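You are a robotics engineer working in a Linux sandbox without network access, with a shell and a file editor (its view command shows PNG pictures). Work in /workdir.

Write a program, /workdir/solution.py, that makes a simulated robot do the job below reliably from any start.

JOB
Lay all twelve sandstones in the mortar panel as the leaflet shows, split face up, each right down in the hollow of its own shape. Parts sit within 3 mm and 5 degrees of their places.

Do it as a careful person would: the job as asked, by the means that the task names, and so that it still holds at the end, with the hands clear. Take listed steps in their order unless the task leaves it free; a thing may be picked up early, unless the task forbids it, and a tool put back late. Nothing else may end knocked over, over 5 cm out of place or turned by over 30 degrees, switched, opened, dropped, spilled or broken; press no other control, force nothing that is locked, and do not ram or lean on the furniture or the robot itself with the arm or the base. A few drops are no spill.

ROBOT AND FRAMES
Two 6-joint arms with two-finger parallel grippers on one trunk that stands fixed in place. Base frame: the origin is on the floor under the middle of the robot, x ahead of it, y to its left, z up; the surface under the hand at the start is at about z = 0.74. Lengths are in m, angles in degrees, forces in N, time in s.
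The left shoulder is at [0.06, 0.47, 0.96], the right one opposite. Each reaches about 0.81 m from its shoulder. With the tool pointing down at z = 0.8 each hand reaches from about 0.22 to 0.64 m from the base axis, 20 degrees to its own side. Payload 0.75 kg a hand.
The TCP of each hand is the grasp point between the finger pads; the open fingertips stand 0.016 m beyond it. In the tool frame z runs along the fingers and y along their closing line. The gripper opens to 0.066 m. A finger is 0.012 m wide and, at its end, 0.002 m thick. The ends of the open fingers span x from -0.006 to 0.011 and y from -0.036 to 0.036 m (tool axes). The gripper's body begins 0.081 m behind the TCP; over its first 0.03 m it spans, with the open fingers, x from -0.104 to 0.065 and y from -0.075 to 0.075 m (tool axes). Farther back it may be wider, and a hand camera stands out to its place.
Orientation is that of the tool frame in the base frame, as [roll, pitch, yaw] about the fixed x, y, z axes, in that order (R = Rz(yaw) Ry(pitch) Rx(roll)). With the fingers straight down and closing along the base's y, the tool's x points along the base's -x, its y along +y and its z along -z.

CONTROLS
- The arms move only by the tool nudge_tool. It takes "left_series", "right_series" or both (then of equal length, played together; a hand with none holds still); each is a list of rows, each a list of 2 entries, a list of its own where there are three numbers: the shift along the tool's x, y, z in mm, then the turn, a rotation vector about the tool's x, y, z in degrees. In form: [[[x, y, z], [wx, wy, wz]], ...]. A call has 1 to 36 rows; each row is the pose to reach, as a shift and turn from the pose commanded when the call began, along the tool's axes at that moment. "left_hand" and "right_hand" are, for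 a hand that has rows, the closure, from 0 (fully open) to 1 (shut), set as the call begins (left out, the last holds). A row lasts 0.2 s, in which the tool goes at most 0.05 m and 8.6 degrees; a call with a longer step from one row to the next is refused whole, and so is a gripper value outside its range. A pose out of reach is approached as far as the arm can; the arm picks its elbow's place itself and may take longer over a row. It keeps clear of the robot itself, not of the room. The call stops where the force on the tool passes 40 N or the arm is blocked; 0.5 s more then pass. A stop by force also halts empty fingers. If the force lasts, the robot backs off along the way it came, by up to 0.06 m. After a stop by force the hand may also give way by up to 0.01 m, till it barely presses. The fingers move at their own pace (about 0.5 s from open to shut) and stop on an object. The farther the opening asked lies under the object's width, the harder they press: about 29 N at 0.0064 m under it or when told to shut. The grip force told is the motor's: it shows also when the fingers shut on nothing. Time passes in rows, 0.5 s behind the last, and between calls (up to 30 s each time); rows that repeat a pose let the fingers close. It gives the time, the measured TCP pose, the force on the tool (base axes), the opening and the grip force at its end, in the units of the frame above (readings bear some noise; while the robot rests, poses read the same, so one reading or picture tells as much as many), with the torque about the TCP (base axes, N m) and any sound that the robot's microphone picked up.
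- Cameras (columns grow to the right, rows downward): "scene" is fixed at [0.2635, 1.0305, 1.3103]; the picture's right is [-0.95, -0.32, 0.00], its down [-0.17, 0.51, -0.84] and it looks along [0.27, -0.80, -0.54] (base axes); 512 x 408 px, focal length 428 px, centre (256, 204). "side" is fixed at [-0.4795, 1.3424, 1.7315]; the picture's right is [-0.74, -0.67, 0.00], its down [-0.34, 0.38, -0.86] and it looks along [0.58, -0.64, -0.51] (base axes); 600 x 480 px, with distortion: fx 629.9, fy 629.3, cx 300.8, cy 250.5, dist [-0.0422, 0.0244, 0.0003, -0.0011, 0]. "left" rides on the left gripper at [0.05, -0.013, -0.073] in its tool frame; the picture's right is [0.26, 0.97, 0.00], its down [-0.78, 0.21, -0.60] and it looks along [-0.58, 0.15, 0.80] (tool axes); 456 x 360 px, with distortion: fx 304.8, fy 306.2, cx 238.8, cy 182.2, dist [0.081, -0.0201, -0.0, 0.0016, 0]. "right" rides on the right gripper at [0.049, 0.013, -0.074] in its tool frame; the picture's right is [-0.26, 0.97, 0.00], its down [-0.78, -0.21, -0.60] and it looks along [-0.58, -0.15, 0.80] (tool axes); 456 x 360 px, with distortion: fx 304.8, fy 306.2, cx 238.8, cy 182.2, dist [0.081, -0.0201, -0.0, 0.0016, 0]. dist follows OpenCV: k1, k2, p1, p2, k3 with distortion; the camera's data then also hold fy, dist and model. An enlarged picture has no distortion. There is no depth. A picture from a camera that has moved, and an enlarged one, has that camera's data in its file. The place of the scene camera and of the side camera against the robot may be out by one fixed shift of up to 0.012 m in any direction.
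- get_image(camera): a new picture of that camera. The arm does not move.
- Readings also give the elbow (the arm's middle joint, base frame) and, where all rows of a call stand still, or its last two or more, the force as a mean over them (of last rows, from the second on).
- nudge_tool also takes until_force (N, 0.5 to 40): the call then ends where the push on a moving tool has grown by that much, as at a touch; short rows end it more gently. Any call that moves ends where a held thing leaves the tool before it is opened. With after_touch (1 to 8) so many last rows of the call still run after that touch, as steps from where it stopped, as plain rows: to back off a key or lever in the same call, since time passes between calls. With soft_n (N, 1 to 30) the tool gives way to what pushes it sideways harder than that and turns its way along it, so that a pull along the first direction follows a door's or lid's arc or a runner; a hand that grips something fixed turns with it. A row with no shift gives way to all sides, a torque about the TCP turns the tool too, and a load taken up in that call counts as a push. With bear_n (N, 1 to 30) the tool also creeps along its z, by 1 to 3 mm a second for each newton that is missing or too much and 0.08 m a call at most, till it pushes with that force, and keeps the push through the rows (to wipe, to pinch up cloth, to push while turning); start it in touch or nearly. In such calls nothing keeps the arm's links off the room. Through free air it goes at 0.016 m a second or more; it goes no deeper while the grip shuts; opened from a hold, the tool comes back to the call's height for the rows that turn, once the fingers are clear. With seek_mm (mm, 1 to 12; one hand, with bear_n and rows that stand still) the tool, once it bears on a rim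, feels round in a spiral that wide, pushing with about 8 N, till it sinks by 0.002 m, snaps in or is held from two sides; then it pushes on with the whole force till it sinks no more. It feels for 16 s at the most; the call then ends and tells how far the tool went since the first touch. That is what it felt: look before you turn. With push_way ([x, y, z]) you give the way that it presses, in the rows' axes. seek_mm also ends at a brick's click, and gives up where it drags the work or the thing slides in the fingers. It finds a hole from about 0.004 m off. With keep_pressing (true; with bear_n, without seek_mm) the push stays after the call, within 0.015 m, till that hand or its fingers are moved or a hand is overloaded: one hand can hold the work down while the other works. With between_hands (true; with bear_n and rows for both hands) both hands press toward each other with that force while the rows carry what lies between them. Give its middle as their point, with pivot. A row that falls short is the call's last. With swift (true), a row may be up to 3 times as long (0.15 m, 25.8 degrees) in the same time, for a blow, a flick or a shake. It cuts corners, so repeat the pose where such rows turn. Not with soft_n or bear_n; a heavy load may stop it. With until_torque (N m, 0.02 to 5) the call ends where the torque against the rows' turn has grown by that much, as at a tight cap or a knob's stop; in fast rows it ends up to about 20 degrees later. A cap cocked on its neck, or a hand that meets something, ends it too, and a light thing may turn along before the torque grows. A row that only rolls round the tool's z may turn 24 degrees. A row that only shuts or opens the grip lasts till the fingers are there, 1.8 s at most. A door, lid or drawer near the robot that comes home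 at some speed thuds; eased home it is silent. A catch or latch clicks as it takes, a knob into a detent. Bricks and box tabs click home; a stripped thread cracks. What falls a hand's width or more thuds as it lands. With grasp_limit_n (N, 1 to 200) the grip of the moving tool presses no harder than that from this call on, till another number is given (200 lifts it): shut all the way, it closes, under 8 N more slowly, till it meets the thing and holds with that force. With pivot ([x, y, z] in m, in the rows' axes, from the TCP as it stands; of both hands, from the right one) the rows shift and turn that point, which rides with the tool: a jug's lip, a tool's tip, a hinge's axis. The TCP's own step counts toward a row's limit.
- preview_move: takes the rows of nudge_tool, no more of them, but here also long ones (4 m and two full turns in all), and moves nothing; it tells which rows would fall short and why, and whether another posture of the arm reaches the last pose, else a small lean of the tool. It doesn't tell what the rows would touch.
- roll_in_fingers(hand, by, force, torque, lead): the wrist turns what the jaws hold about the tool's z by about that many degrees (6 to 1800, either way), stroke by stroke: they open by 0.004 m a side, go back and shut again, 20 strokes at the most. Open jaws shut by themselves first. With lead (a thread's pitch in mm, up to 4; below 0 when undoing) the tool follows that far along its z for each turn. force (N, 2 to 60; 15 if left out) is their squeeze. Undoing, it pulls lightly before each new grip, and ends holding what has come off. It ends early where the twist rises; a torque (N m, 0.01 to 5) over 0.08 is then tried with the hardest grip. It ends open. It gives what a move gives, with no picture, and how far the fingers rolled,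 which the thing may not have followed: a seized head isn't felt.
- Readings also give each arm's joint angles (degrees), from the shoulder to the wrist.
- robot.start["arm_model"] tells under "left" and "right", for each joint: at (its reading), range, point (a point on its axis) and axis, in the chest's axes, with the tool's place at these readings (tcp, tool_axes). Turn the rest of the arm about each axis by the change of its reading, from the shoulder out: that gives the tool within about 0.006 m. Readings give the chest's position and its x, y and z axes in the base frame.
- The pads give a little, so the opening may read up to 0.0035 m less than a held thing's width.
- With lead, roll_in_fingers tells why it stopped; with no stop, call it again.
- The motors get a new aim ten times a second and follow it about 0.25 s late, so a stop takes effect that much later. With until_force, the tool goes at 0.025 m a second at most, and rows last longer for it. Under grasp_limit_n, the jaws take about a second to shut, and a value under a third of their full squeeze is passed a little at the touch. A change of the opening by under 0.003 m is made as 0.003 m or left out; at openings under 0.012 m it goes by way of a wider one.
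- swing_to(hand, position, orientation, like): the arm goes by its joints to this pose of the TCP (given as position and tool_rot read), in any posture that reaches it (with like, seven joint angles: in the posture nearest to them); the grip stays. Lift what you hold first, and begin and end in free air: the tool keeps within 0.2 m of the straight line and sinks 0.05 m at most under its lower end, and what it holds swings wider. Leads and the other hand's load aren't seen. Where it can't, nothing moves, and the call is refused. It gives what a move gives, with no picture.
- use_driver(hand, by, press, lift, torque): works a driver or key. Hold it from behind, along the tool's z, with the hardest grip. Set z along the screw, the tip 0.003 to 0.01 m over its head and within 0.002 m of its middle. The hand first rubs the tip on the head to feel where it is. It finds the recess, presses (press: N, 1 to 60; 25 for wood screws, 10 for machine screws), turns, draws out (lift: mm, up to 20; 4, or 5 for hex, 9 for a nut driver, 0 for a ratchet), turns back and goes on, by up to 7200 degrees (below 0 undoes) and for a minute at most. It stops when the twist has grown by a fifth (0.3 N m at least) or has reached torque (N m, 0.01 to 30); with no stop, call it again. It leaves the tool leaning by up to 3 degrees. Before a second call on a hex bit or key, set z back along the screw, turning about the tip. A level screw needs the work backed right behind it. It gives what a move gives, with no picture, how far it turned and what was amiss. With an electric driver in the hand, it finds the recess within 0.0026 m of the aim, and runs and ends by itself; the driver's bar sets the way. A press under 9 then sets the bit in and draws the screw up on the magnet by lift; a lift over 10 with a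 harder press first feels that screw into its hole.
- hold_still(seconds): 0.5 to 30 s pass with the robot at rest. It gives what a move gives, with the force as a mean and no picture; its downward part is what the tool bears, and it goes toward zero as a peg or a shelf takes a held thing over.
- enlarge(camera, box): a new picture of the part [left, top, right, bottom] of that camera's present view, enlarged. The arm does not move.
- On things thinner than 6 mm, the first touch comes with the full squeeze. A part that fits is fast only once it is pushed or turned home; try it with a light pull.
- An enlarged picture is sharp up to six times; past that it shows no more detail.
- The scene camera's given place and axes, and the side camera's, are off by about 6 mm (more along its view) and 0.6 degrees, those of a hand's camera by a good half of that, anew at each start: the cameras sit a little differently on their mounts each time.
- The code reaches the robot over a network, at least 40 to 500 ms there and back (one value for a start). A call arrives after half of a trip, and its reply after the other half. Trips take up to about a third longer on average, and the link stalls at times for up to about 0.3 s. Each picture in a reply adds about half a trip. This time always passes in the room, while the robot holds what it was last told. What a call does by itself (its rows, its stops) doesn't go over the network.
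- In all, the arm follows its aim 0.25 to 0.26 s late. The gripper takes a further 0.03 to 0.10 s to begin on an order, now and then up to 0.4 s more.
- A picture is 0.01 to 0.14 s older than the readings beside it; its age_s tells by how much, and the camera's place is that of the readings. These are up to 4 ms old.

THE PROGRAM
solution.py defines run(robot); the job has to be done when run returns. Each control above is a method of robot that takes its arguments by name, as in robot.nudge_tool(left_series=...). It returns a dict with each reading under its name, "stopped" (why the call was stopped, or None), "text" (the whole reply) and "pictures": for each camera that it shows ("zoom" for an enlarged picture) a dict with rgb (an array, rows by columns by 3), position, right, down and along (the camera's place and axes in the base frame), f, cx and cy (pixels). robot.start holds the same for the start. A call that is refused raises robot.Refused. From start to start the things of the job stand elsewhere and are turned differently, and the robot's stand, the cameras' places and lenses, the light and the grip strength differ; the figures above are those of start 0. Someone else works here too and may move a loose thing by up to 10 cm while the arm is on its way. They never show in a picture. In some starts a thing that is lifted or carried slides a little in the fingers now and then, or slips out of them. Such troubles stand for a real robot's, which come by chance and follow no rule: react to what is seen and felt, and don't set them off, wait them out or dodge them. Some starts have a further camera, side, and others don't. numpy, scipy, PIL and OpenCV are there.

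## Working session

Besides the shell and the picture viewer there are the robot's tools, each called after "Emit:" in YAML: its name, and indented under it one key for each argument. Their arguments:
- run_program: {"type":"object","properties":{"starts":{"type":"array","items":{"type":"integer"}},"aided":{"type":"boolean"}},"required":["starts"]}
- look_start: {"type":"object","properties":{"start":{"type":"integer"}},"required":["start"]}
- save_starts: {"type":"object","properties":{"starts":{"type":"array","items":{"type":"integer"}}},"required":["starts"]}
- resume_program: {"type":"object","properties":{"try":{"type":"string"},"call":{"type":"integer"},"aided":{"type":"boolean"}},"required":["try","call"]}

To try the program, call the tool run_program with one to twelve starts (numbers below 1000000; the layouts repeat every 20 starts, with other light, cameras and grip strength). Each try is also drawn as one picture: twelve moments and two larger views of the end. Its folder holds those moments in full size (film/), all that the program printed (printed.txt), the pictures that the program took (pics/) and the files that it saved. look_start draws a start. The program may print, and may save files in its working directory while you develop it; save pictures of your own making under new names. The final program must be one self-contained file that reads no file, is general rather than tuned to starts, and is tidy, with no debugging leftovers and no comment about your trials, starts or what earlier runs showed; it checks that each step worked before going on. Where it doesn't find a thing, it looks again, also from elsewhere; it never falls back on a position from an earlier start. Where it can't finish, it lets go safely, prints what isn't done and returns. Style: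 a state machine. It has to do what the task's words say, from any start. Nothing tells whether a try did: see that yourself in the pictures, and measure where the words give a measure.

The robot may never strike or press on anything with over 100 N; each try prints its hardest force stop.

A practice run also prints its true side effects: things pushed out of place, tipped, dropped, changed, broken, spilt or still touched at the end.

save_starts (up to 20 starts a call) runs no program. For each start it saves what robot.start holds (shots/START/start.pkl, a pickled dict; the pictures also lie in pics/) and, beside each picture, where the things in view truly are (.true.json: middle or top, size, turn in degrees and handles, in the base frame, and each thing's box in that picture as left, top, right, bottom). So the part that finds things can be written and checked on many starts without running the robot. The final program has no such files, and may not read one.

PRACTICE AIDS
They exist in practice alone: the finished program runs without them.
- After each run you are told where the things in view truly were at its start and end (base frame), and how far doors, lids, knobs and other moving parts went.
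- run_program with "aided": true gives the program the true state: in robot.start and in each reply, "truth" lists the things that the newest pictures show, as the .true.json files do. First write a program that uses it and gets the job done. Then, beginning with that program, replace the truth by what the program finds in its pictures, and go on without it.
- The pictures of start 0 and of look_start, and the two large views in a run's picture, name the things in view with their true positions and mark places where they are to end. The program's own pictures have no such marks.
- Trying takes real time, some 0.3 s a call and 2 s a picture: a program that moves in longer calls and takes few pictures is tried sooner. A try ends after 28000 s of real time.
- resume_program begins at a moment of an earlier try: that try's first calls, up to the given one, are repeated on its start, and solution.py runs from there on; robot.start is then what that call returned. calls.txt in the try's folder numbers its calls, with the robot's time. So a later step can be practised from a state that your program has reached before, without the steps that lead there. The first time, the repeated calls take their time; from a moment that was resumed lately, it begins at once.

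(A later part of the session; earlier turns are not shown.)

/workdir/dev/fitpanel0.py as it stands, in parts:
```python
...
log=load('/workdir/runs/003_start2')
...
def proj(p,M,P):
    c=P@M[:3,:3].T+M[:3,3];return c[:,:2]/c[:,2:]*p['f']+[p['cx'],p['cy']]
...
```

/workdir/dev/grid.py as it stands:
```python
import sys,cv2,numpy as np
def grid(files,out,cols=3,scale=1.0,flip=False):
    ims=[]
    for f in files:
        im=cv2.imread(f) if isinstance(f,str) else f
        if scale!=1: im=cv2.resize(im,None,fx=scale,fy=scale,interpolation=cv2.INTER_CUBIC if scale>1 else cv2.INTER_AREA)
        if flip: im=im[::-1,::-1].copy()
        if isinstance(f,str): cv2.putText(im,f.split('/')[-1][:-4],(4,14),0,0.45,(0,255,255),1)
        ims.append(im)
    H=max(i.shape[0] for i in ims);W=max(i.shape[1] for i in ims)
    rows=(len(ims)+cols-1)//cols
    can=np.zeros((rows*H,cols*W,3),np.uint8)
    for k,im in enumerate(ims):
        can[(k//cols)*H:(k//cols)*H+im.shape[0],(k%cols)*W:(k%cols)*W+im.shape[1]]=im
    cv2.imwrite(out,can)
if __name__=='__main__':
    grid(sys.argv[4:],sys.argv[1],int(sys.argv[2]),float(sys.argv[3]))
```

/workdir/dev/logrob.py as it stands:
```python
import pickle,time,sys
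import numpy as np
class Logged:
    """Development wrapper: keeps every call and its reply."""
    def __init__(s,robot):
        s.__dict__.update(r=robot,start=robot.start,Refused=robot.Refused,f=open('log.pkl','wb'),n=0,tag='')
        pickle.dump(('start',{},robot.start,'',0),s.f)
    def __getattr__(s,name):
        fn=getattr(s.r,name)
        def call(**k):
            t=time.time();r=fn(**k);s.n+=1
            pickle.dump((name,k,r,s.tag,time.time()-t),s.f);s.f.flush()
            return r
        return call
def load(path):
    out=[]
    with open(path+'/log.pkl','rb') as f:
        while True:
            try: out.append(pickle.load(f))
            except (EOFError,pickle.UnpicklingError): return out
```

Emit:
run_program:
  starts: [2,7,11,0]

```text
start 2: the program ran to its end; ended at 155 s after 98 calls; force stops 0; side effects: none; picture: runs/004_start2/film.png
truly, at the start (base frame, m): mortar panel middle [0.5, 0.18, 0.753], turned -90.0 degrees; orange sandstone middle [0.392, -0.276, 0.764], turned -149.0 degrees; cream sandstone middle [0.519, 0.637, 0.764], turned 167.0 degrees; brown sandstone middle [0.616, -0.181, 0.765], turned 9.0 degrees; yellow sandstone middle [0.623, 0.597, 0.764], turned -95.0 degrees; beige sandstone middle [0.506, -0.247, 0.764], turned -171.0 degrees; red sandstone middle [0.511, -0.075, 0.765], turned -101.0 degrees; yellow sandstone middle [0.34, 0.572, 0.752], turned 137.0 degrees; cream sandstone middle [0.624, 0.472, 0.764], turned 85.0 degrees; brown sandstone middle [0.605, -0.086, 0.765], turned 60.0 degrees; yellow sandstone middle [0.355, 0.476, 0.758], turned 23.0 degrees; beige sandstone middle [0.532, 0.472, 0.764], turned 92.0 degrees; orange sandstone middle [0.417, -0.132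, 0.765], turned 177.0 degrees; second stone board middle [0.53, -0.155, 0.746], turned -90.0 degrees; teal t-shirt middle [0.445, -0.448, 0.762], its own corners (two of the hem, then the upper outer ends) [[0.469, -0.498, 0.743], [0.439, -0.444, 0.742], [0.507, -0.415, 0.741], [0.33, -0.492, 0.741]], the middle of its top edge [0.41, -0.402, 0.742], 22% lying open
truly, at the end (base frame, m): mortar panel middle [0.5, 0.18, 0.753], turned -90.0 degrees; orange sandstone middle [0.392, -0.276, 0.764], turned -149.0 degrees; cream sandstone middle [0.519, 0.637, 0.764], turned 167.0 degrees; brown sandstone middle [0.616, -0.181, 0.765], turned 9.0 degrees; yellow sandstone middle [0.623, 0.597, 0.764], turned -95.0 degrees; beige sandstone middle [0.506, -0.247, 0.764], turned -171.0 degrees; red sandstone middle [0.511, -0.075, 0.765], turned -101.0 degrees; yellow sandstone middle [0.34, 0.572, 0.752], turned 137.0 degrees; cream sandstone middle [0.624, 0.472, 0.764], turned 85.0 degrees; brown sandstone middle [0.605, -0.086, 0.765], turned 60.0 degrees; yellow sandstone middle [0.355, 0.476, 0.758], turned 23.0 degrees; beige sandstone middle [0.532, 0.472, 0.764], turned 92.0 degrees; orange sandstone middle [0.417, -0.132, 0.765], turned 177.0 degrees; teal t-shirt middle [0.445, -0.448, 0.762], its own corners (two of the hem, then the upper outer ends) [[0.469, -0.498, 0.743], [0.439, -0.444, 0.742], [0.507, -0.415, 0.741], [0.33, -0.492, 0.741]], the middle of its top edge [0.41, -0.402, 0.742], 22% lying open; first stone board middle [0.532, 0.534, 0.746], turned -90.0 degrees; second stone board middle [0.53, -0.155, 0.746], turned -90.0 degrees
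1] e [  2.7   0.2 -25.5] dq [-0.27  2.59  0.09  0.03  0.17 -0.36] F [2.0, 4.9, -1.1] op 0.0661 None []
cal right t 120.3 q [54.4 27.  55.3  2.  85.6 -9.2] e [  1.7   1.2 -19.8] dq [ 0.    2.18 -0.03 -0.07  0.15  0.53] F [5.2, 6.7, 1.6] op 0.0 None []
cal right t 121.7 q [64.8 40.9 34.  -1.7 97.5 11.8] e [ -2.5  -2.6 -11.6] dq [ 0.14 -0.55  3.3   0.06 -1.38 -0.33] F [-4.0, -9.2, -3.5] op 0.0661 None []
cal right t 123.0 q [ 59.5  45.4  29.3  -0.1 100.8   0.7] e [ -0.1  -2.7 -11. ] dq [-0.06  0.47  1.38 -0.34 -0.12  0.49] F [-6.8, -10.1, -3.6] op 0.0661 None []
cal right t 125.0 q [ 47.2  -1.2  99.7  10.3  62.3 -28.9] e [ -0.4   0.3 -10. ] dq [ 0.1   1.52 -0.25 -0.32  0.68  0.43] F [3.3, 3.6, 1.7] op 0.0661 None []
cal right t 126.7 q [ 38.2  26.3  70.2  16.2  70.7 -53.1] e [ -3.2  -1.8 -12.6] dq [ 0.25  0.71  1.03 -0.53 -0.25  0.64] F [-6.9, -4.1, -0.9] op 0.0661 None []
stone right t 129.1 q [36.8 53.3 40.3 -0.2 80.7  1.9] e [ -5.3  -1.1 -12.4] dq [ 0.24  0.93  0.7  -0.01  0.22 -0.65] F [-9.4, -5.5, -0.8] op 0.0661 None []
stone right t 133.2 q [ 41.   32.4  78.5  11.3  61.1 125.3] e [ -0.4  -4.5 -18.3] dq [-0.29  2.16 -0.1  -0.16 -0.04 -0.27] F [6.2, 4.4, -1.4] op 0.0661 None []
stone right t 137.8 q [ 22.7  22.3  97.    2.4  58.1 -39.2] e [ -3.4   0.2 -13.2] dq [ 0.2   1.96 -0.4  -0.2   0.42  0.47] F [4.2, 2.7, -0.6] op 0.0661 None []
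stone right t 140.0 q [ 41.   56.1  35.5  -6.3  92.5 -56.9] e [ -4.7  -3.3 -10. ] dq [ 0.07  0.05  2.01 -0.07 -0.61  0.35] F [-9.1, -6.9, -1.9] op 0.0661 None []
stone right t 142.4 q [  31.3   12.3  114.1  -14.    47.  -116.8] e [ -5.2  -0.  -10.8] dq [ 0.38  1.45  0.32 -0.01 -0.19  0.8 ] F [3.5, 2.4, -1.8] op 0.0661 None []
stone right t 146.3 q [ 27.3  56.7  35.   -0.6  90.  -20.6] e [ -5.5  -0.9 -10.9] dq [ 0.23  0.22  1.89 -0.06 -0.62 -0.53] F [-10.2, -5.1, -0.9] op 0.0661 None []
over right t 148.7 q [ 34.5  35.8  37.8 -12.4 119.7 -43.2] e [  1.7   0.2 -17.8] dq [-0.06  1.18  1.91  0.09 -1.1   0.5 ] F [7.3, 5.4, 2.5] op 0.0661 None []
over right t 150.2 q [ 34.7  37.2  35.3 -11.8 121.6 -39.8] e [-0.  -3.4 -9.5] dq [-0.34 -0.11  2.4  -0.01 -0.95 -0.42] F [-6.2, -4.4, -3.2] op 0.0 None []
over right t 151.8 q [ 30.   21.1  63.1  -6.6 103.4 -41.1] e [  0.3   1.5 -15.4] dq [ 0.12  1.67  0.59 -0.01 -0.06  0.32] F [6.2, 3.9, 1.1] op 0.0661 None []
park right t 154.7 q [  4.2 -15.5 118.    0.   77.5   4.2] e [-0.5  0.6 -5.4] dq [ 0.16  1.15  0.11  0.    0.04 -0.44] F [4.7, 0.4, 1.8] op 0.0661 None []
real 154.01378464698792

start 7: the program ran to its end; ended at 177 s after 96 calls; force stops 0; side effects: none; picture: runs/004_start7/film.png
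truly, at the start (base frame, m): mortar panel middle [0.504, 0.138, 0.753], turned -87.0 degrees; orange sandstone middle [0.419, -0.31, 0.764], turned 149.0 degrees; cream sandstone middle [0.481, 0.521, 0.764], turned 164.0 degrees; brown sandstone middle [0.654, -0.296, 0.765], turned -110.0 degrees; yellow sandstone middle [0.68, 0.537, 0.762], turned -16.0 degrees; beige sandstone middle [0.517, -0.327, 0.764], turned 99.0 degrees; red sandstone middle [0.53, -0.143, 0.765], turned -93.0 degrees; yellow sandstone middle [0.377, 0.489, 0.762], turned -162.0 degrees; cream sandstone middle [0.643, 0.372, 0.764], turned 166.0 degrees; brown sandstone middle [0.676, -0.144, 0.765], turned -129.0 degrees; yellow sandstone middle [0.381, 0.396, 0.762], turned -105.0 degrees; beige sandstone middle [0.542, 0.394, 0.764], turned 87.0 degrees; orange sandstone middle [0.408, -0.2, 0.765], turned 166.0 degrees; second stone board middle [0.53, -0.205, 0.746], turned -90.0 degrees
truly, at the end (base frame, m): mortar panel middle [0.504, 0.138, 0.753], turned -87.0 degrees; orange sandstone middle [0.419, -0.31, 0.764], turned 149.0 degrees; cream sandstone middle [0.481, 0.521, 0.764], turned 164.0 degrees; brown sandstone middle [0.654, -0.296, 0.765], turned -110.0 degrees; yellow sandstone middle [0.68, 0.537, 0.762], turned -16.0 degrees; beige sandstone middle [0.517, -0.327, 0.764], turned 99.0 degrees; red sandstone middle [0.53, -0.143, 0.765], turned -93.0 degrees; yellow sandstone middle [0.377, 0.489, 0.762], turned -162.0 degrees; cream sandstone middle [0.643, 0.372, 0.764], turned 166.0 degrees; brown sandstone middle [0.676, -0.144, 0.765], turned -129.0 degrees; yellow sandstone middle [0.381, 0.396, 0.762], turned -105.0 degrees; beige sandstone middle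 [0.542, 0.394, 0.764], turned 87.0 degrees; orange sandstone middle [0.408, -0.2, 0.765], turned 166.0 degrees; teal t-shirt middle [0.445, -0.498, 0.762], its own corners (two of the hem, then the upper outer ends) [[0.468, -0.549, 0.743], [0.439, -0.494, 0.742], [0.507, -0.466, 0.741], [0.33, -0.542, 0.741]], the middle of its top edge [0.41, -0.453, 0.742], 22% lying open; first stone board middle [0.53, 0.465, 0.746], turned -90.0 degrees; second stone board middle [0.53, -0.205, 0.746], turned -90.0 degrees
 56.8 -16.3] e [-1.  -1.4 -7.5] dq [ 0.03  0.75  0.08 -0.09 -0.05 -0.31] F [0.2, -0.6, 2.4] op 0.066 None []
cal right t 132.8 q [ 35.5  33.9  54.8  12.7  83.6 -58.8] e [ -2.5  -0.4 -24.3] dq [ 0.26  2.13  0.92 -0.37 -0.16  0.78] F [2.7, 1.7, -1.1] op 0.0 None []
cal right t 134.8 q [ 34.5  49.9  36.6  17.5  85.2 -65. ] e [ -3.3   1.2 -15.7] dq [ 0.36  1.37  0.4  -0.43 -0.21  0.54] F [-8.4, -5.9, -2.2] op 0.0656 None []
cal right t 137.1 q [ 23.1  35.3  47.5  20.2  95.1 -82.9] e [  0.4   0.3 -21.3] dq [ 0.18  1.62  1.27 -0.48 -0.87  0.11] F [9.4, 4.8, 1.9] op 0.0656 None []
cal right t 140.1 q [53.9 36.9 46.8  0.8 86.  -4.3] e [  0.3  -1.6 -10.7] dq [-0.22  1.12  0.    0.22  0.42 -0.66] F [-4.4, -5.9, -2.2] op 0.0656 None []
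cal right t 142.0 q [57.8 32.8 66.  -0.6 70.4  3.1] e [  0.3  -3.  -19.4] dq [-0.15  2.28 -0.33 -0.02  0.54 -0.58] F [5.0, 6.6, 0.0] op 0.0656 None []
stone right t 145.4 q [28.3 63.1 22.7  0.8 86.  -5.8] e [ -2.3  -3.1 -11.6] dq [-0.07  2.15 -1.96 -0.24  1.66  0.22] F [-7.7, -3.3, -0.4] op 0.0656 None []
stone right t 149.5 q [  29.2   22.9   95.     1.7   62.4 -105. ] e [ -1.6  -4.7 -14.3] dq [-0.47  1.98 -0.02 -0.07  0.06 -0.09] F [4.9, 2.8, -1.2] op 0.0656 None []
stone right t 151.9 q [  20.    27.2   90.9  -16.1   56.6 -106.6] e [-7.9 -1.5 -7.7] dq [0.02 0.2  1.26 0.36 0.   0.09] F [-6.1, -0.9, 0.5] op 0.0656 None []
stone right t 159.2 q [ 29.4  48.7  51.7  18.8  72.5 108.8] e [ -2.8  -5.9 -12.2] dq [-0.29  0.58  1.21 -0.03 -0.17 -0.7 ] F [-7.9, -5.0, 0.3] op 0.0656 None []
stone right t 162.2 q [ 26.2  17.5 105.7   7.3  60.9  55.1] e [ -4.1  -0.  -12.3] dq [ 0.29  1.8   0.12 -0.02 -0.2   0.19] F [4.5, 2.9, -1.3] op 0.0656 None []
stone right t 165.7 q [ 15.1  47.2  54.2   1.1  76.2 -23.9] e [ -5.2   1.2 -10.2] dq [ 0.25  0.9   0.43 -0.11  0.22  0.42] F [-9.7, -1.9, -0.5] op 0.0656 None []
over right t 169.1 q [ 34.6  36.3  36.9 -11.7 120.6 -40.4] e [  3.5   2.9 -17. ] dq [ 0.02  3.17 -1.78 -0.05  1.09  0.04] F [-1.8, -0.5, -2.9] op 0.0656 None []
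over right t 171.2 q [ 34.4  35.5  38.3 -12.3 119.4 -43.1] e [  2.9   4.7 -16.1] dq [ 0.21  3.09 -1.84  0.06  1.02  0.09] F [8.4, 6.8, 3.8] op 0.0 None []
over right t 173.4 q [ 30.   21.1  63.1  -6.6 103.4 -41.1] e [  3.9   1.7 -13.1] dq [-0.08  2.57 -1.31 -0.11  0.84 -0.48] F [6.6, 3.8, 2.8] op 0.066 None []
park right t 177.0 q [  4.2 -15.5 118.    0.   77.5   4.2] e [-0.1  1.8 -5. ] dq [ 0.36  0.95  0.11  0.   -0.06 -0.54] F [4.0, 1.1, 1.0] op 0.066 None []
real 170.52421355247498

start 11: the program ran to its end; ended at 163 s after 97 calls; force stops 0; side effects: none; picture: runs/004_start11/film.png
truly, at the start (base frame, m): mortar panel middle [0.475, 0.21, 0.753], turned -5.0 degrees; orange sandstone middle [0.413, -0.19, 0.764], turned -177.0 degrees; cream sandstone middle [0.536, 0.57, 0.764], turned 86.0 degrees; brown sandstone middle [0.651, -0.264, 0.765], turned 128.0 degrees; yellow sandstone middle [0.654, 0.587, 0.764], turned -109.0 degrees; beige sandstone middle [0.51, -0.266, 0.764], turned -165.0 degrees; red sandstone middle [0.517, -0.091, 0.765], turned -90.0 degrees; yellow sandstone middle [0.408, 0.56, 0.764], turned -168.0 degrees; cream sandstone middle [0.622, 0.471, 0.764], turned 159.0 degrees; brown sandstone middle [0.628, -0.075, 0.765], turned 28.0 degrees; yellow sandstone middle [0.374, 0.472, 0.761], turned -16.0 degrees; beige sandstone middle [0.486, 0.418, 0.764], turned -144.0 degrees; orange sandstone middle [0.425, -0.096, 0.765], turned -92.0 degrees; second stone board middle [0.52, -0.153, 0.746], turned -87.0 degrees; teal t-shirt middle [0.445, -0.448, 0.762], its own corners (two of the hem, then the upper outer ends) [[0.468, -0.499, 0.743], [0.439, -0.444, 0.742], [0.507, -0.416, 0.741],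 [0.33, -0.492, 0.741]], the middle of its top edge [0.41, -0.403, 0.742], 22% lying open
truly, at the end (base frame, m): mortar panel middle [0.475, 0.21, 0.753], turned -5.0 degrees; orange sandstone middle [0.413, -0.19, 0.764], turned -177.0 degrees; cream sandstone middle [0.536, 0.57, 0.764], turned 86.0 degrees; brown sandstone middle [0.651, -0.264, 0.765], turned 128.0 degrees; yellow sandstone middle [0.654, 0.587, 0.764], turned -109.0 degrees; beige sandstone middle [0.51, -0.266, 0.764], turned -165.0 degrees; red sandstone middle [0.517, -0.091, 0.765], turned -90.0 degrees; yellow sandstone middle [0.408, 0.56, 0.764], turned -168.0 degrees; cream sandstone middle [0.622, 0.471, 0.764], turned 159.0 degrees; brown sandstone middle [0.628, -0.075, 0.765], turned 28.0 degrees; yellow sandstone middle [0.374, 0.472, 0.761], turned -16.0 degrees; beige sandstone middle [0.486, 0.418, 0.764], turned -144.0 degrees; orange sandstone middle [0.425, -0.096, 0.765], turned -92.0 degrees; teal t-shirt middle [0.445, -0.448, 0.762], its own corners (two of the hem, then the upper outer ends) [[0.468, -0.499, 0.743], [0.439, -0.444, 0.742], [0.507, -0.416, 0.741], [0.33, -0.492, 0.741]], the middle of its top edge [0.41, -0.403, 0.742], 22% lying open; first stone board middle [0.535, 0.507, 0.746], turned -91.0 degrees; second stone board middle [0.52, -0.153, 0.746], turned -87.0 degrees
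.5 48.2 18.8  0.2 99.8 -0.7] e [  2.2  -0.7 -19.4] dq [-0.34  2.31 -0.74  0.23  1.   -0.51] F [0.1, -0.8, -1.7] op 0.0658 None []
cal right t 128.6 q [58.8  5.2 88.4  1.2 68.5 -3.9] e [ -0.2   3.8 -15.7] dq [ 0.26  2.24 -0.24  0.11  0.    0.06] F [3.4, 6.0, 1.0] op 0.0 None []
cal right t 130.8 q [ 40.4  36.5  46.1  15.   86.7 -54.6] e [ -0.3  -3.4 -10.1] dq [-0.18  0.36  1.21 -0.14 -0.12  0.21] F [-7.8, -6.0, -3.6] op 0.0659 None []
cal right t 132.9 q [65.7 32.6 61.3 -1.5 70.5  5.4] e [ -2.2  -2.8 -22.2] dq [ 0.    1.63  1.08  0.16 -0.33 -0.31] F [3.4, 8.8, -0.3] op 0.0659 None []
cal right t 134.3 q [67.9 33.5 58.4 -3.  69.6  9.5] e [ -0.6  -6.8 -17.4] dq [-0.26  0.62  1.87  0.35 -0.15 -0.4 ] F [-3.0, -5.4, -2.0] op 0.0659 None []
cal right t 136.1 q [ 58.4  35.8  65.    6.5  56.3 -16. ] e [-0.4 -0.9 -6.9] dq [ 0.12  0.71  0.08 -0.28  0.01  0.35] F [0.1, 1.9, 3.6] op 0.0659 None []
stone right t 138.7 q [38.4 54.4 37.8 -2.2 78.5 13.4] e [ -4.3  -3.6 -11. ] dq [-0.04  0.55  1.07  0.02  0.11 -0.31] F [-9.6, -8.2, -0.4] op 0.0659 None []
stone right t 140.9 q [47.4 40.2 64.5 -2.  86.9 -9.5] e [ -1.1  -2.4 -20.3] dq [-0.09  2.5  -0.14  0.   -0.31  0.21] F [5.9, 6.9, -1.7] op 0.0659 None []
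stone right t 143.1 q [ 26.   31.2  79.2  -2.3  79.4 -12.6] e [ -1.4   1.5 -16.6] dq [ 0.18  2.59 -0.76  0.04  0.15  0.12] F [7.2, 4.0, -0.6] op 0.0659 None []
stone right t 146.8 q [ 47.6  59.3  34.5 -24.5  89.8 -81.5] e [ -2.5  -3.4 -11.3] dq [-0.17  0.94  0.44  0.3   0.18 -0.23] F [-8.6, -9.3, 0.4] op 0.0659 None []
stone right t 149.2 q [ 38.5  22.8  95.4  -9.4  65.3 -66. ] e [ -6.1   0.9 -13.3] dq [ 0.53  1.73  0.25  0.08 -0.07  0.06] F [4.5, 3.6, -1.6] op 0.0659 None []
stone right t 152.9 q [22.3 42.2 61.1 -1.3 70.9 12.1] e [ -5.6  -0.6 -11.6] dq [ 0.27  0.71  0.97 -0.14 -0.24 -0.06] F [-7.6, -2.9, 0.4] op 0.0659 None []
over right t 156.3 q [ 34.8  37.5  34.9 -12.2 121.8 -41. ] e [  1.7  -1.2 -18.3] dq [-0.39  0.94  2.24  0.4  -1.07  0.25] F [-3.0, -3.0, -3.0] op 0.0659 None []
over right t 158.1 q [ 34.7  37.1  35.5 -11.2 121.7 -37.8] e [  2.2  -1.3 -17.4] dq [-0.32  1.32  1.46  0.06 -0.63 -0.12] F [-2.0, -2.9, -2.9] op 0.0 None []
over right t 160.1 q [ 30.   21.1  63.1  -6.6 103.4 -41.1] e [  3.3   1.6 -14.5] dq [ 0.02  2.07 -0.21 -0.21 -0.06  0.22] F [7.5, 4.3, 3.5] op 0.0654 None []
park right t 163.2 q [  4.2 -15.5 118.    0.   77.5   4.2] e [-1.2  2.3 -4.8] dq [ 0.66  0.85  0.21 -0.2   0.04  0.26] F [4.6, 1.8, 0.9] op 0.0654 None []
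real 157.47391605377197

start 0: the program ran to its end; ended at 139 s after 96 calls; force stops 0; side effects: none; picture: runs/004_start0/film.png
truly, at the start (base frame, m): mortar panel middle [0.483, 0.192, 0.753], turned -30.0 degrees; orange sandstone middle [0.383, -0.211, 0.764], turned -63.0 degrees; cream sandstone middle [0.551, 0.622, 0.764], turned -144.0 degrees; brown sandstone middle [0.667, -0.212, 0.764], turned -130.0 degrees; yellow sandstone middle [0.675, 0.617, 0.764], turned 54.0 degrees; beige sandstone middle [0.563, -0.271, 0.764], turned -91.0 degrees; red sandstone middle [0.517, -0.083, 0.765], turned -93.0 degrees; yellow sandstone middle [0.395, 0.615, 0.764], turned -48.0 degrees; cream sandstone middle [0.663, 0.509, 0.764], turned 128.0 degrees; brown sandstone middle [0.636, -0.114, 0.765], turned 166.0 degrees; yellow sandstone middle [0.445, 0.427, 0.764], turned -107.0 degrees; beige sandstone middle [0.557, 0.513, 0.764], turned -2.0 degrees; orange sandstone middle [0.382, -0.091, 0.765], turned 14.0 degrees; second stone board middle [0.518, -0.145, 0.746], turned -90.0 degrees; teal t-shirt middle [0.445, -0.448, 0.762], its own corners (two of the hem, then the upper outer ends) [[0.468, -0.499, 0.743], [0.439, -0.444, 0.742], [0.507, -0.416, 0.741], [0.33, -0.492, 0.741]], the middle of its top edge [0.41, -0.403, 0.742], 22% lying open
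truly, at the end (base frame, m): mortar panel middle [0.483, 0.192, 0.753], turned -30.0 degrees; orange sandstone middle [0.383, -0.211, 0.764], turned -63.0 degrees; cream sandstone middle [0.551, 0.622, 0.764], turned -144.0 degrees; brown sandstone middle [0.667, -0.212, 0.764], turned -130.0 degrees; yellow sandstone middle [0.675, 0.617, 0.764], turned 54.0 degrees; beige sandstone middle [0.563, -0.271, 0.764], turned -91.0 degrees; red sandstone middle [0.517, -0.083, 0.765], turned -93.0 degrees; yellow sandstone middle [0.395, 0.615, 0.764], turned -48.0 degrees; cream sandstone middle [0.663, 0.509, 0.764], turned 128.0 degrees; brown sandstone middle [0.636, -0.114, 0.765], turned 166.0 degrees; yellow sandstone middle [0.445, 0.427, 0.764], turned -107.0 degrees; beige sandstone middle [0.557, 0.513, 0.764], turned -2.0 degrees; orange sandstone middle [0.382, -0.091, 0.765], turned 14.0 degrees; teal t-shirt middle [0.445, -0.448, 0.762], its own corners (two of the hem, then the upper outer ends) [[0.468, -0.499, 0.743], [0.439, -0.444, 0.742], [0.507, -0.416, 0.741], [0.33, -0.492, 0.741]], the middle of its top edge [0.41, -0.403, 0.742], 22% lying open; first stone board middle [0.53, 0.515, 0.746], turned -90.0 degrees; second stone board middle [0.518, -0.145, 0.746], turned -90.0 degrees
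02.3 q [ 39.7  37.   42.3  10.4  93.1 -53.5] e [-1.2 -4.  -9.8] dq [-0.23  0.38  1.28  0.07  0.16 -0.7 ] F [-7.0, -5.6, -3.9] op 0.066 None []
cal right t 104.4 q [62.  47.  46.8 -2.7 72.  11.1] e [ -1.4  -1.9 -11.8] dq [ 0.02  1.    0.31 -0.05 -0.02 -0.57] F [-0.9, -1.2, 0.1] op 0.0 None []
cal right t 106.2 q [66.5 28.  57.1 -1.7 81.5  7.1] e [  2.7   1.4 -22.3] dq [-0.22  2.19  0.48  0.16 -0.68  0.08] F [4.1, 7.8, 0.7] op 0.0658 None []
cal right t 107.7 q [70.6 39.4 51.2 -8.4 73.9 28.9] e [ -0.5  -3.5 -14.7] dq [-0.09  1.16  0.5   0.06  0.37 -0.41] F [-3.3, -9.6, -0.7] op 0.0658 None []
cal right t 109.2 q [59.3 39.9 56.1  0.7 64.1 -2.1] e [-1.8  2.  -6.8] dq [ 0.36  1.35 -1.19 -0.23  0.87  0.75] F [0.4, 0.3, 1.4] op 0.0658 None []
cal right t 110.5 q [64.8 31.9 64.4 -6.  65.1 18.1] e [ -1.3   4.6 -20.6] dq [ 0.32  3.36 -2.07  0.16  1.21 -0.46] F [3.8, 7.6, -0.5] op 0.0658 None []
stone right t 113.3 q [33.7 63.7 20.3 -0.5 91.1  6. ] e [ -2.5  -2.6 -11.3] dq [-0.05  1.33 -0.5  -0.17  0.74  0.45] F [-6.8, -3.5, 0.0] op 0.0658 None []
stone right t 115.8 q [40.1 48.4 55.6 24.9 92.3 55.9] e [ -2.6  -3.6 -21. ] dq [-0.02  2.23  0.27 -0.14 -0.33 -0.55] F [7.5, 5.8, -1.6] op 0.0658 None []
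stone right t 118.0 q [23.7 40.1 63.1  2.7 84.1 20. ] e [ -2.4  -1.6 -18.6] dq [-0.09  2.43 -0.44  0.17  0.29  0.24] F [8.4, 2.7, -0.9] op 0.0658 None []
stone right t 124.3 q [  39.9   47.    55.5   -3.6   60.2 -168.4] e [ -2.8  -6.4 -11. ] dq [-0.3   0.43  1.28  0.06 -0.15  0.21] F [-2.5, -2.7, 0.5] op 0.0658 None []
stone right t 127.8 q [ 34.2  15.9 106.   -4.5  58.7 -81.1] e [ -3.3  -0.5 -11. ] dq [ 0.17  1.54  0.14  0.11 -0.2  -0.46] F [3.8, 2.8, -1.6] op 0.0658 None []
stone right t 130.6 q [ 20.4  54.3  38.5   2.4  83.1 -30.8] e [ -5.1  -2.1 -12.7] dq [ 0.06  0.24  2.05 -0.21 -0.85 -0.42] F [-10.3, -4.0, 0.0] op 0.0658 None []
over right t 133.4 q [ 34.8  37.4  34.9 -12.  121.8 -40.4] e [  1.5  -0.5 -19.1] dq [-0.28  1.67  1.39  0.32 -0.31  0.16] F [0.1, -0.5, -2.9] op 0.0658 None []
over right t 134.9 q [ 34.5  35.9  37.6 -12.  120.  -41.8] e [  1.7   2.1 -16.9] dq [ 0.01  1.96  0.22  0.14 -0.01  0.14] F [9.4, 6.5, 3.5] op 0.0 None []
over right t 136.5 q [ 30.   21.1  63.1  -6.6 103.4 -41.1] e [  1.4   0.5 -11.3] dq [ 0.02  1.77 -0.41 -0.11  0.54 -0.48] F [5.0, 3.4, 1.4] op 0.066 None []
park right t 139.4 q [  4.2 -15.5 118.    0.   77.5   4.2] e [-0.4  1.9 -6.3] dq [ 0.46  1.15  0.21 -0.1  -0.16 -0.24] F [3.8, 0.0, 0.7] op 0.066 None []
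real 141.10672068595886
```

```bash
cd /workdir; ls runs; cut -c1-200 runs/004*/printed.txt | head -30; tail -qn1 runs/00[4-7]*/printed.txt
```

```text
002_start2
003_start2
004_start0
004_start11
004_start2
004_start7
park left t 1.7 q [  4.2 -15.5 118.    0.   77.5   4.2] e [ 0.5 -1.5 -4.4] dq [ 0.26  0.95  0.01  0.1  -0.06  0.26] F [3.5, -1.6, 1.1] op 0.066 None []
park right t 3.4 q [  4.2 -15.5 118.    0.   77.5   4.2] e [ 0.1  1.  -4.6] dq [ 0.26  1.15 -0.09 -0.    0.24  0.36] F [3.4, 1.4, 0.6] op 0.066 None []
cal left t 5.8 q [36.3 22.5 71.1 10.5 94.8 51.4] e [-4.1  1.2 -7.8] dq [ 0.16  0.19  1.35 -0.04 -0.32 -0.07] F [-5.4, 3.7, -1.3] op 0.066 None []
cal left t 7.3 q [ 39.1  41.   41.9  11.1 100.2  74.7] e [-2.   1.6 -9.8] dq [-0.07  0.56  1.11  0.11 -0.25 -0.2 ] F [-7.4, 6.7, -2.3] op 0.066 None []
cal left t 11.1 q [ 28.7  23.6  76.5   8.7  54.3 160.8] e [ -1.4  -0.8 -19.4] dq [ 0.09  1.99 -0.01  0.04  0.21 -0.38] F [6.3, -3.9, 0.2] op 0.066 None []
cal left t 12.8 q [ 31.8  27.2  88.3  14.4  52.3 130.8] e [-0.2  3.6 -6.1] dq [-0.3   0.57  0.23 -0.15 -0.26  0.37] F [0.5, 0.3, 1.1] op 0.066 None []
cal left t 20.4 q [  24.3   41.7   49.7    1.6   89.7 -123.1] e [ -4.1  -0.7 -10.6] dq [ 0.24  0.95  0.47 -0.01  0.23  0.49] F [-8.7, 3.7, -1.3] op 0.0 None []
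cal left t 22.7 q [  32.9   42.8   56.8   -2.2   70.8 -167.4] e [ 0.5  2.8 -6.2] dq [-0.29  1.03 -0.69 -0.02  0.75  0.2 ] F [-0.8, 0.2, 2.2] op 0.066 None []
cal left t 29.1 q [ 55.2  16.1  92.5 -13.1  66.5  70.5] e [ -0.4   1.6 -12. ] dq [-0.03  1.75 -0.21 -0.06  0.4  -0.03] F [4.1, -5.6, -0.4] op 0.066 None []
cal left t 33.0 q [ 39.   23.3  79.4 -19.8  89.5 -57.4] e [-6.7  2.5 -6. ] dq [ 0.21 -0.27  1.8   0.24 -0.33  0.39] F [-4.3, 3.0, -0.9] op 0.066 None []
cal left t 37.8 q [ 61.2  37.4  67.4 -21.9  82.7 111. ] e [-2.5  4.7 -6.8] dq [-0.16  0.54  0.62  0.43  0.4  -0.35] F [-3.7, 6.1, 0.2] op 0.066 None []
cal left t 41.1 q [ 26.5  24.5  69.4  11.1  66.9 149.3] e [ -2.7   0.3 -17.9] dq [ 0.16  1.51  0.7  -0.15  0.02 -0.4 ] F [7.7, -3.5, 0.8] op 0.0 None []
cal left t 49.1 q [  23.    36.5   61.9    4.6   85.3 -129.2] e [-4.7  0.6 -9.2] dq [ 0.12  0.55  0.9   0.09 -0.06  0.15] F [-7.2, 1.6, 0.0] op 0.066 None []
cal left t 50.4 q [  24.6   44.5   59.     7.3   83.3 -134. ] e [-3.1  2.4 -6.5] dq [-0.04  0.95 -0.22 -0.23  0.84  0.31] F [-7.3, 3.8, 0.3] op 0.066 None []
cal left t 52.3 q [  15.1   33.    66.3    6.8   82.7 -107. ] e [ -2.2  -2.6 -17.6] dq [ 0.27  2.21 -0.3   0.06  0.19 -0.21] F [9.2, -2.7, -0.6] op 0.066 None []
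cal left t 56.6 q [ 45.1  23.7  97.6 -12.9  50.3  55.3] e [ -0.5   3.1 -15.2] dq [-0.28  2.31 -0.62  0.32  0.31 -0.71] F [5.0, -3.4, -1.7] op 0.066 None []
stone left t 59.2 q [ 3.2 25.2 91.9 11.5 82.2 28. ] e [-8.1  1.2 -8.7] dq [ 0.01  0.78  1.15 -0.17 -0.08 -0.15] F [-2.4, 0.2, -1.3] op 0.066 None []
stone left t 62.3 q [ -3.3  38.1  69.6   5.9  70.5 107.7] e [ -6.3  -3.9 -10.2] dq [ 0.46  0.75  0.8  -0.08  0.24 -0.13] F [-6.9, -0.5, -0.3] op 0.066 None []
stone left t 64.7 q [-37.9   7.5 120.9  35.9  47.1  87.2] e [-0.1 -0.7 -8.2] dq [ 0.18  1.7  -0.66 -0.37  0.29  0.08] F [3.6, 2.6, -1.8] op 0.066 None []
stone left t 70.2 q [ -8.6  35.6  74.7   6.1  62.4 -38.4] e [ -7.6   1.2 -10.8] dq [-0.23  0.39  1.4  -0.07 -0.36  0.16] F [-6.6, 0.0, 1.0] op 0.066 None []
stone left t 72.0 q [-17.4  25.4  90.2   0.   64.3 -16.1] e [ -2.3  -2.  -12.2] dq [ 0.2   1.87 -0.49 -0.04  0.65 -0.41] F [5.2, 1.9, -1.6] op 0.066 None []
stone left t 73.8 q [-15.1  47.6  53.3   1.9  75.  -24.1] e [ -5.1   0.2 -10.1] dq [-0.21  0.8   0.54  0.01  0.23  0.4 ] F [-8.0, -2.3, 0.1] op 0.066 None []
over left t 76.7 q [  0.3  27.4  52.6  -9.3 121.1 -24.4] e [  3.2   0.9 -16.3] dq [-0.26  2.33  0.05  0.24  0.11 -0.05] F [-1.0, -0.3, -1.9] op 0.066 None []
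over left t 78.3 q [  0.2  26.7  53.8  -9.6 120.3 -25.4] e [  4.7   1.  -14.5] dq [-0.24  2.33 -0.47  0.11 -0.02  0.06] F [8.4, -0.4, 2.5] op 0.0 None []
over left t 82.2 q [  3.1  24.1  58.5   9.7 100.2  74.6] e [  3.    0.7 -14.7] dq [-0.09  2.01 -0.25  0.08  0.15 -0.09] F [8.3, 0.9, 2.1] op 0.0658 None []
park left t 85.2 q [  4.2 -15.5 118.   -0.   77.5   4.2] e [ 0.7 -0.6 -4. ] dq [ 0.16  1.15 -0.19  0.    0.24  0.86] F [4.3, 0.1, 0.9] op 0.0658 None []
cal right t 89.0 q [ 49.5  51.2  38.8   9.6  76.6 -36. ] e [ -3.2  -6.7 -10.7] dq [-0.17 -0.41  2.64 -0.   -0.48 -0.09] F [-7.7, -7.5, -0.3] op 0.066 None []
cal right t 90.7 q [59.5 48.4 36.9 -0.4 85.2  2.6] e [ -1.3  -5.7 -29.3] dq [-0.22  1.96  1.58  0.13 -0.33 -0.75] F [0.5, -0.6, -2.5] op 0.066 None []
cal right t 92.3 q [60.7 30.8 52.3  0.7 88.1 -4.3] e [  5.3   0.1 -20.6] dq [-0.49  2.22  0.1  -0.06 -0.4   0.08] F [5.0, 8.2, 1.4] op 0.066 None []
cal right t 93.6 q [62.6 23.2 79.5  1.2 55.6 -3.1] e [  3.3  -2.8 -18.3] dq [-0.48  2.21 -0.34  0.13  0.59 -0.72] F [3.7, 6.0, 1.0] op 0.066 None []
real 141.10672068595886
real 157.47391605377197
real 154.01378464698792
real 170.52421355247498
```

```bash
cd /workdir; python3 - <<'E'
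import sys; sys.path.insert(0,'dev')
from logrob import load
from grid import grid
import cv2
ims=[];ov=[]
for s in (2,11,7,0):
    for name,k,r,tag,_ in load(f'runs/004_start{s}'):
        if name=='enlarge':
            im=r['pictures']['zoom']['rgb'][...,::-1].copy();cv2.putText(im,f'{s} {tag}',(4,20),0,.7,(0,255,255),2)
            if isinstance(tag[1],int) and s in(2,11): ims.append(im)
            if tag[1]=='over' and s in (2,11): ov.append(im)
grid(ims,'view/a.png',6,.62);grid(ov,'view/b.png',3,.9)
E
```

```text
(no output)
```

View /workdir/view/a.png

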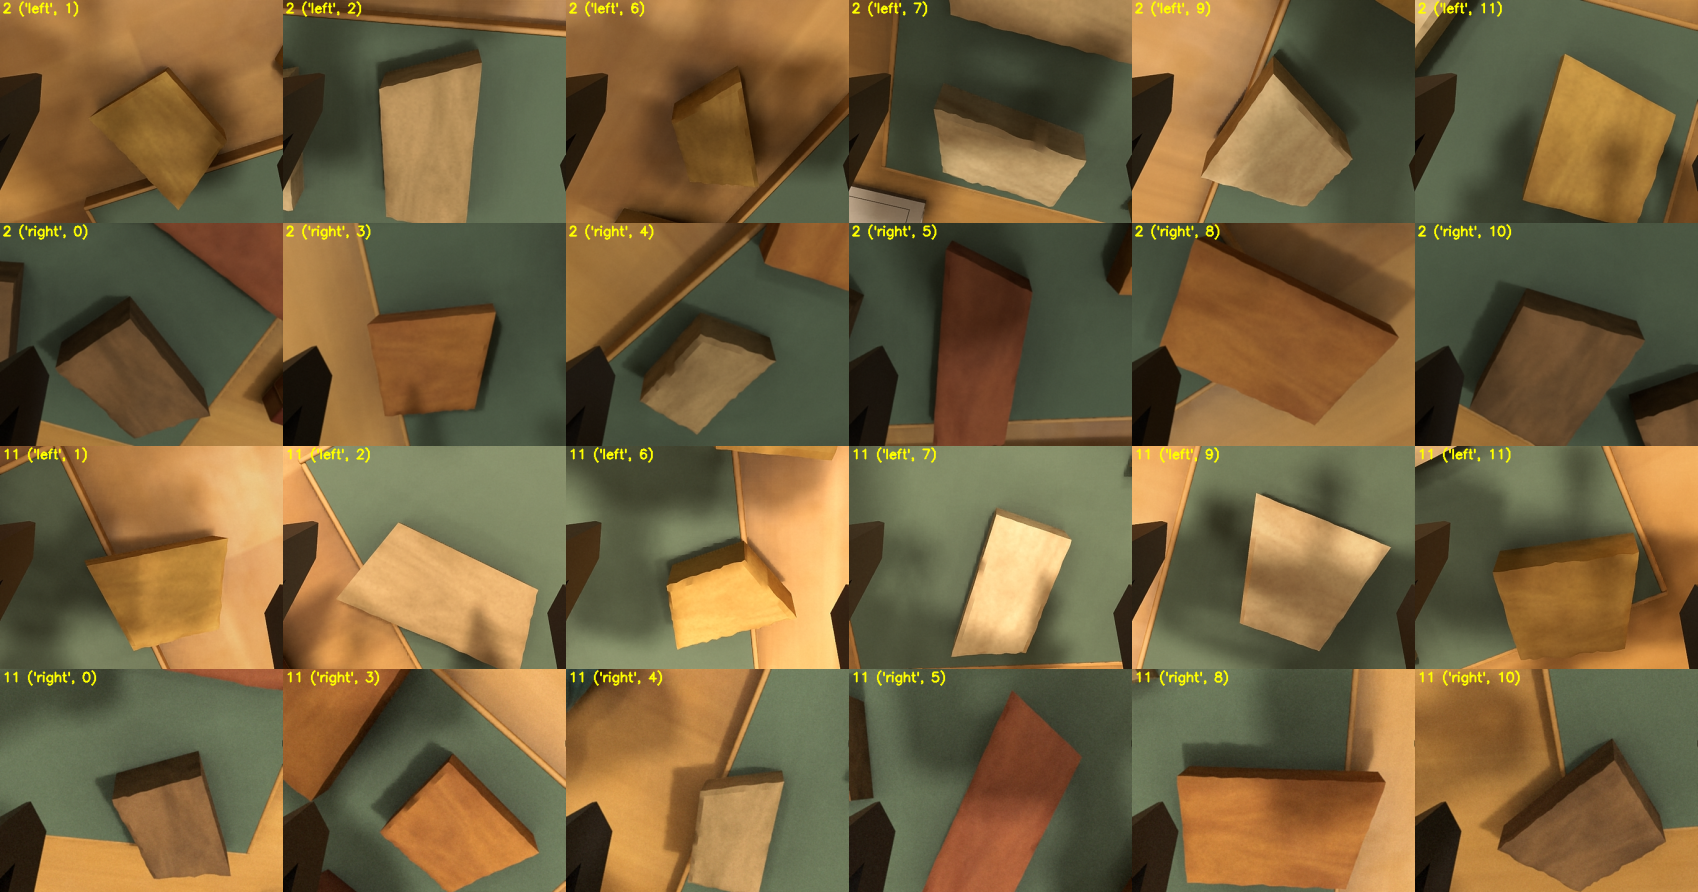

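View /workdir/view/b.png

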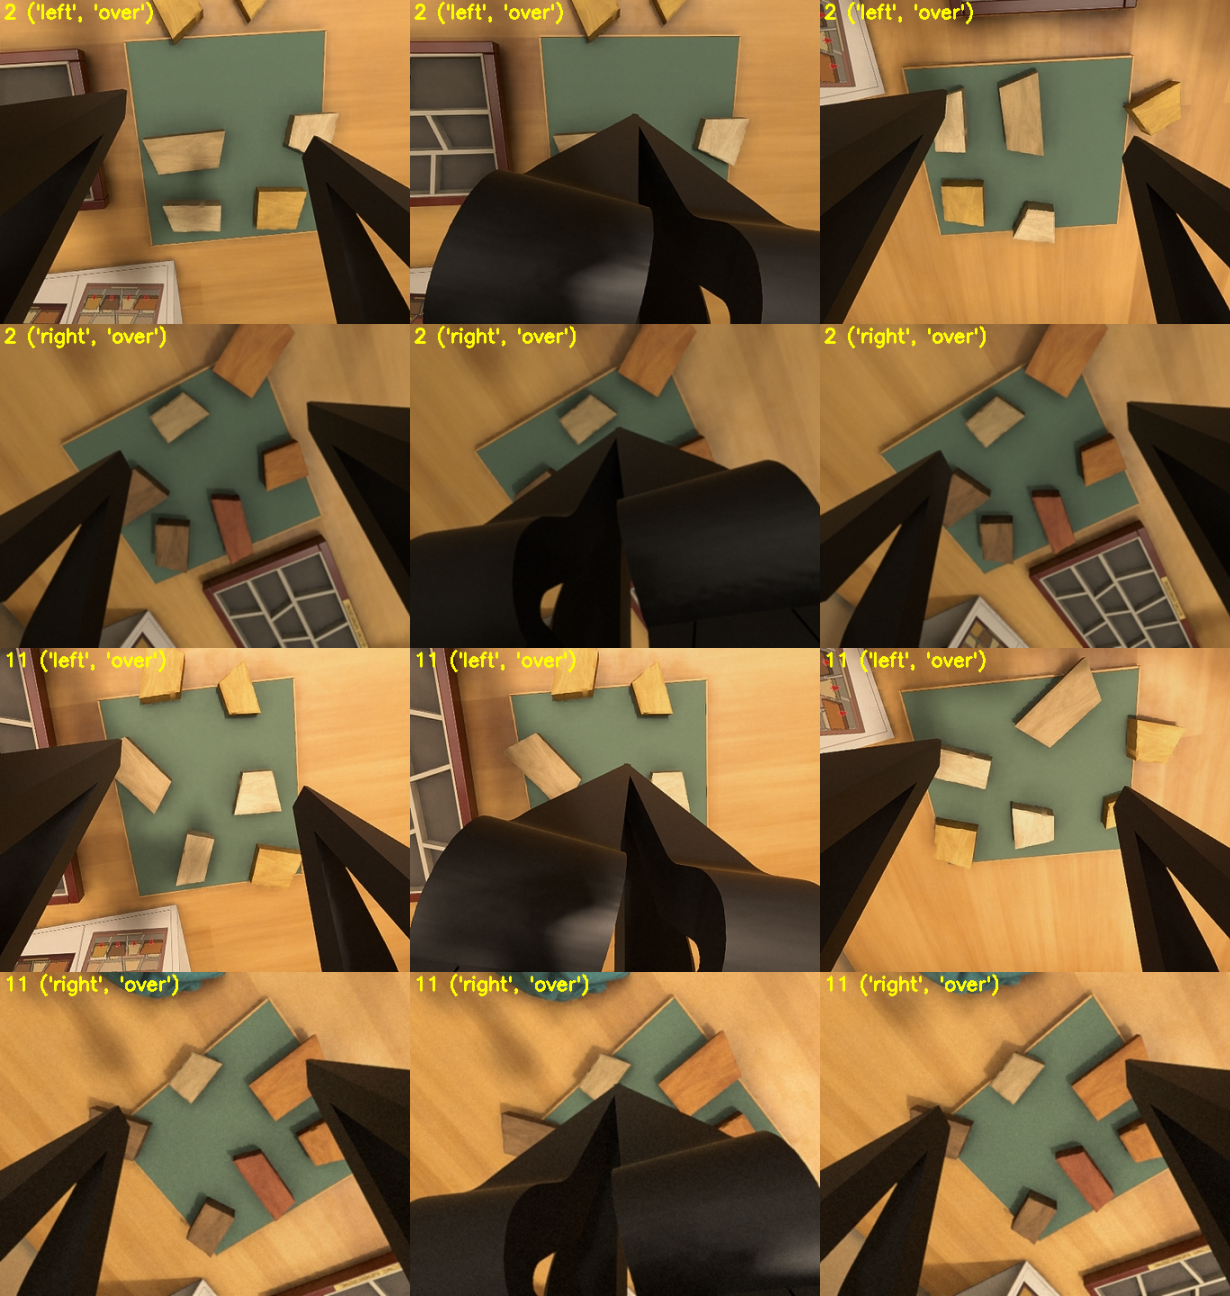

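```bash
cd /workdir; cat > dev/section.py <<'E'
exec(open('/workdir/dev/fitpanel0.py').read().split("for g in groups:\n    M=coarse")[0])
import pickle
groups=pickle.load(open('/workdir/view/groups.pkl','rb'))
# profile across the far long frame (y=+85.5..102.5) and near one, as seen from each view: list edge rays as (slope, y at z=0)
for sgn in (1,-1):
  for gi,g in enumerate(groups):
    cam=np.linalg.inv(g['M'])[:3,3]*1000
    for pi,p in enumerate(g['pics']):
        if pi==0 and len(g['pics'])>1: continue
        ys=np.arange(60,135,.1);xs=np.r_[np.arange(-140,-110,2.),np.arange(15,70,2.),np.arange(120,150,2.)] if sgn>0 else np.r_[np.arange(-140,-85,2.),np.arange(105,150,2.)]
        P=np.stack(np.broadcast_arrays(xs[:,None],sgn*ys[None],0*ys[None]),-1).reshape(-1,3)/1000
        u=proj(p,g['M'],P);im=p['rgb'].astype(np.float32)
        v=np.stack([map_coordinates(im[...,c],[u[:,1],u[:,0]],order=1,cval=np.nan) for c in range(3)],-1).reshape(len(xs),len(ys),3)
        ok=np.isfinite(v[:,100:500]).all((1,2))&(np.nanmax(v[:,240:290,0],1)>70)
        if ok.sum()<6: continue
        pr=np.nanmedian(np.log(v[ok]+10),0);d=np.linalg.norm(pr[6:]-pr[:-6],axis=1);d=np.nan_to_num(d);y=ys[3:-3]
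        from scipy.signal import find_peaks
        pk=find_peaks(d,height=.12,prominence=.06,distance=8)[0]
        print(sgn,gi,pi,'slope %.2f'%((88-sgn*cam[1])/cam[2]),y[pk].round(1),d[pk].round(1))
E
python3 dev/section.py 2>/dev/null
```

```text
1 0 0 slope 0.82 [ 75.6  85.6  89.9  92.3 100.6 102.6] [0.2 0.3 0.4 0.3 0.3 0.6]
1 1 0 slope 0.64 [ 77.2  85.7  89.5  91.7 100.9 102.4] [0.2 0.4 0.5 0.5 0.3 0.7]
1 2 5 slope 0.52 [ 78.8  85.7  89.5  90.5 102.8] [0.7 0.5 2.3 2.1 1.7]
1 3 5 slope 0.51 [ 82.6  89.5  93.4  95.2 106.9] [0.6 0.6 2.4 1.3 1.9]
1 4 0 slope 0.51 [ 78.6  85.6  89.5 101.  102.4] [0.3 0.4 0.7 0.2 0.8]
1 7 0 slope 1.35 [ 70.7  85.9  90.1  92.5 101.4 103.1] [0.3 0.3 0.4 0.3 0.3 0.7]
1 8 0 slope 1.31 [ 69.9  71.4  85.6  90.1  92.5 101.6 103. ] [0.1 0.3 0.3 0.5 0.3 0.2 0.7]
1 9 0 slope 0.26 [ 65.5  75.1  81.5  85.8  89.5  90.4  91.2 101.7 102.5 103.8] [0.4 0.2 0.4 0.6 1.4 0.4 0.2 0.4 1.2 0.1]
-1 0 0 slope -0.22 [ 84.3  85.6  89.2  90.3 100.1 101.6 102.7 104.1 105.7] [0.2 0.8 0.9 0.5 0.4 1.  0.7 0.2 0.4]
-1 1 0 slope 0.02 [ 84.3  85.5  89.3  90.4 101.6 102.7] [0.4 1.2 1.2 1.  1.  0.9]
-1 2 2 slope 0.21 [ 81.6  85.7  89.2  90.7 101.5 102.7] [0.2 1.4 2.6 2.1 1.7 2. ]
-1 4 0 slope 0.19 [ 81.7  83.7  85.5  89.6  91.1 101.5 102.4 122.8] [0.2 0.1 0.9 1.  0.2 0.2 0.6 1.1]
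-1 5 1 slope 0.17 [ 82.   85.7  89.1  90.6 101.6 102.7] [0.3 1.5 2.9 1.2 1.2 1.7]
-1 6 2 slope 0.30 [ 79.3  81.1  85.7  89.3  90.7 101.7 102.7] [0.1 0.1 1.3 2.7 1.2 1.3 2.1]
-1 6 5 slope 0.30 [ 81.   85.7  89.4  90.7 101.9 102.7] [0.2 1.3 2.5 0.9 1.  1.8]
-1 7 0 slope -0.28 [ 65.   84.9  85.7  89.2  90.  100.5 101.6 102.8 103.6 106.2] [0.7 0.2 1.1 1.7 0.8 0.5 1.2 1.1 0.2 0.5]
-1 9 0 slope 0.68 [ 77.2  85.2  90.   91.3 102.6] [0.2 0.8 0.7 0.3 0.4]
```

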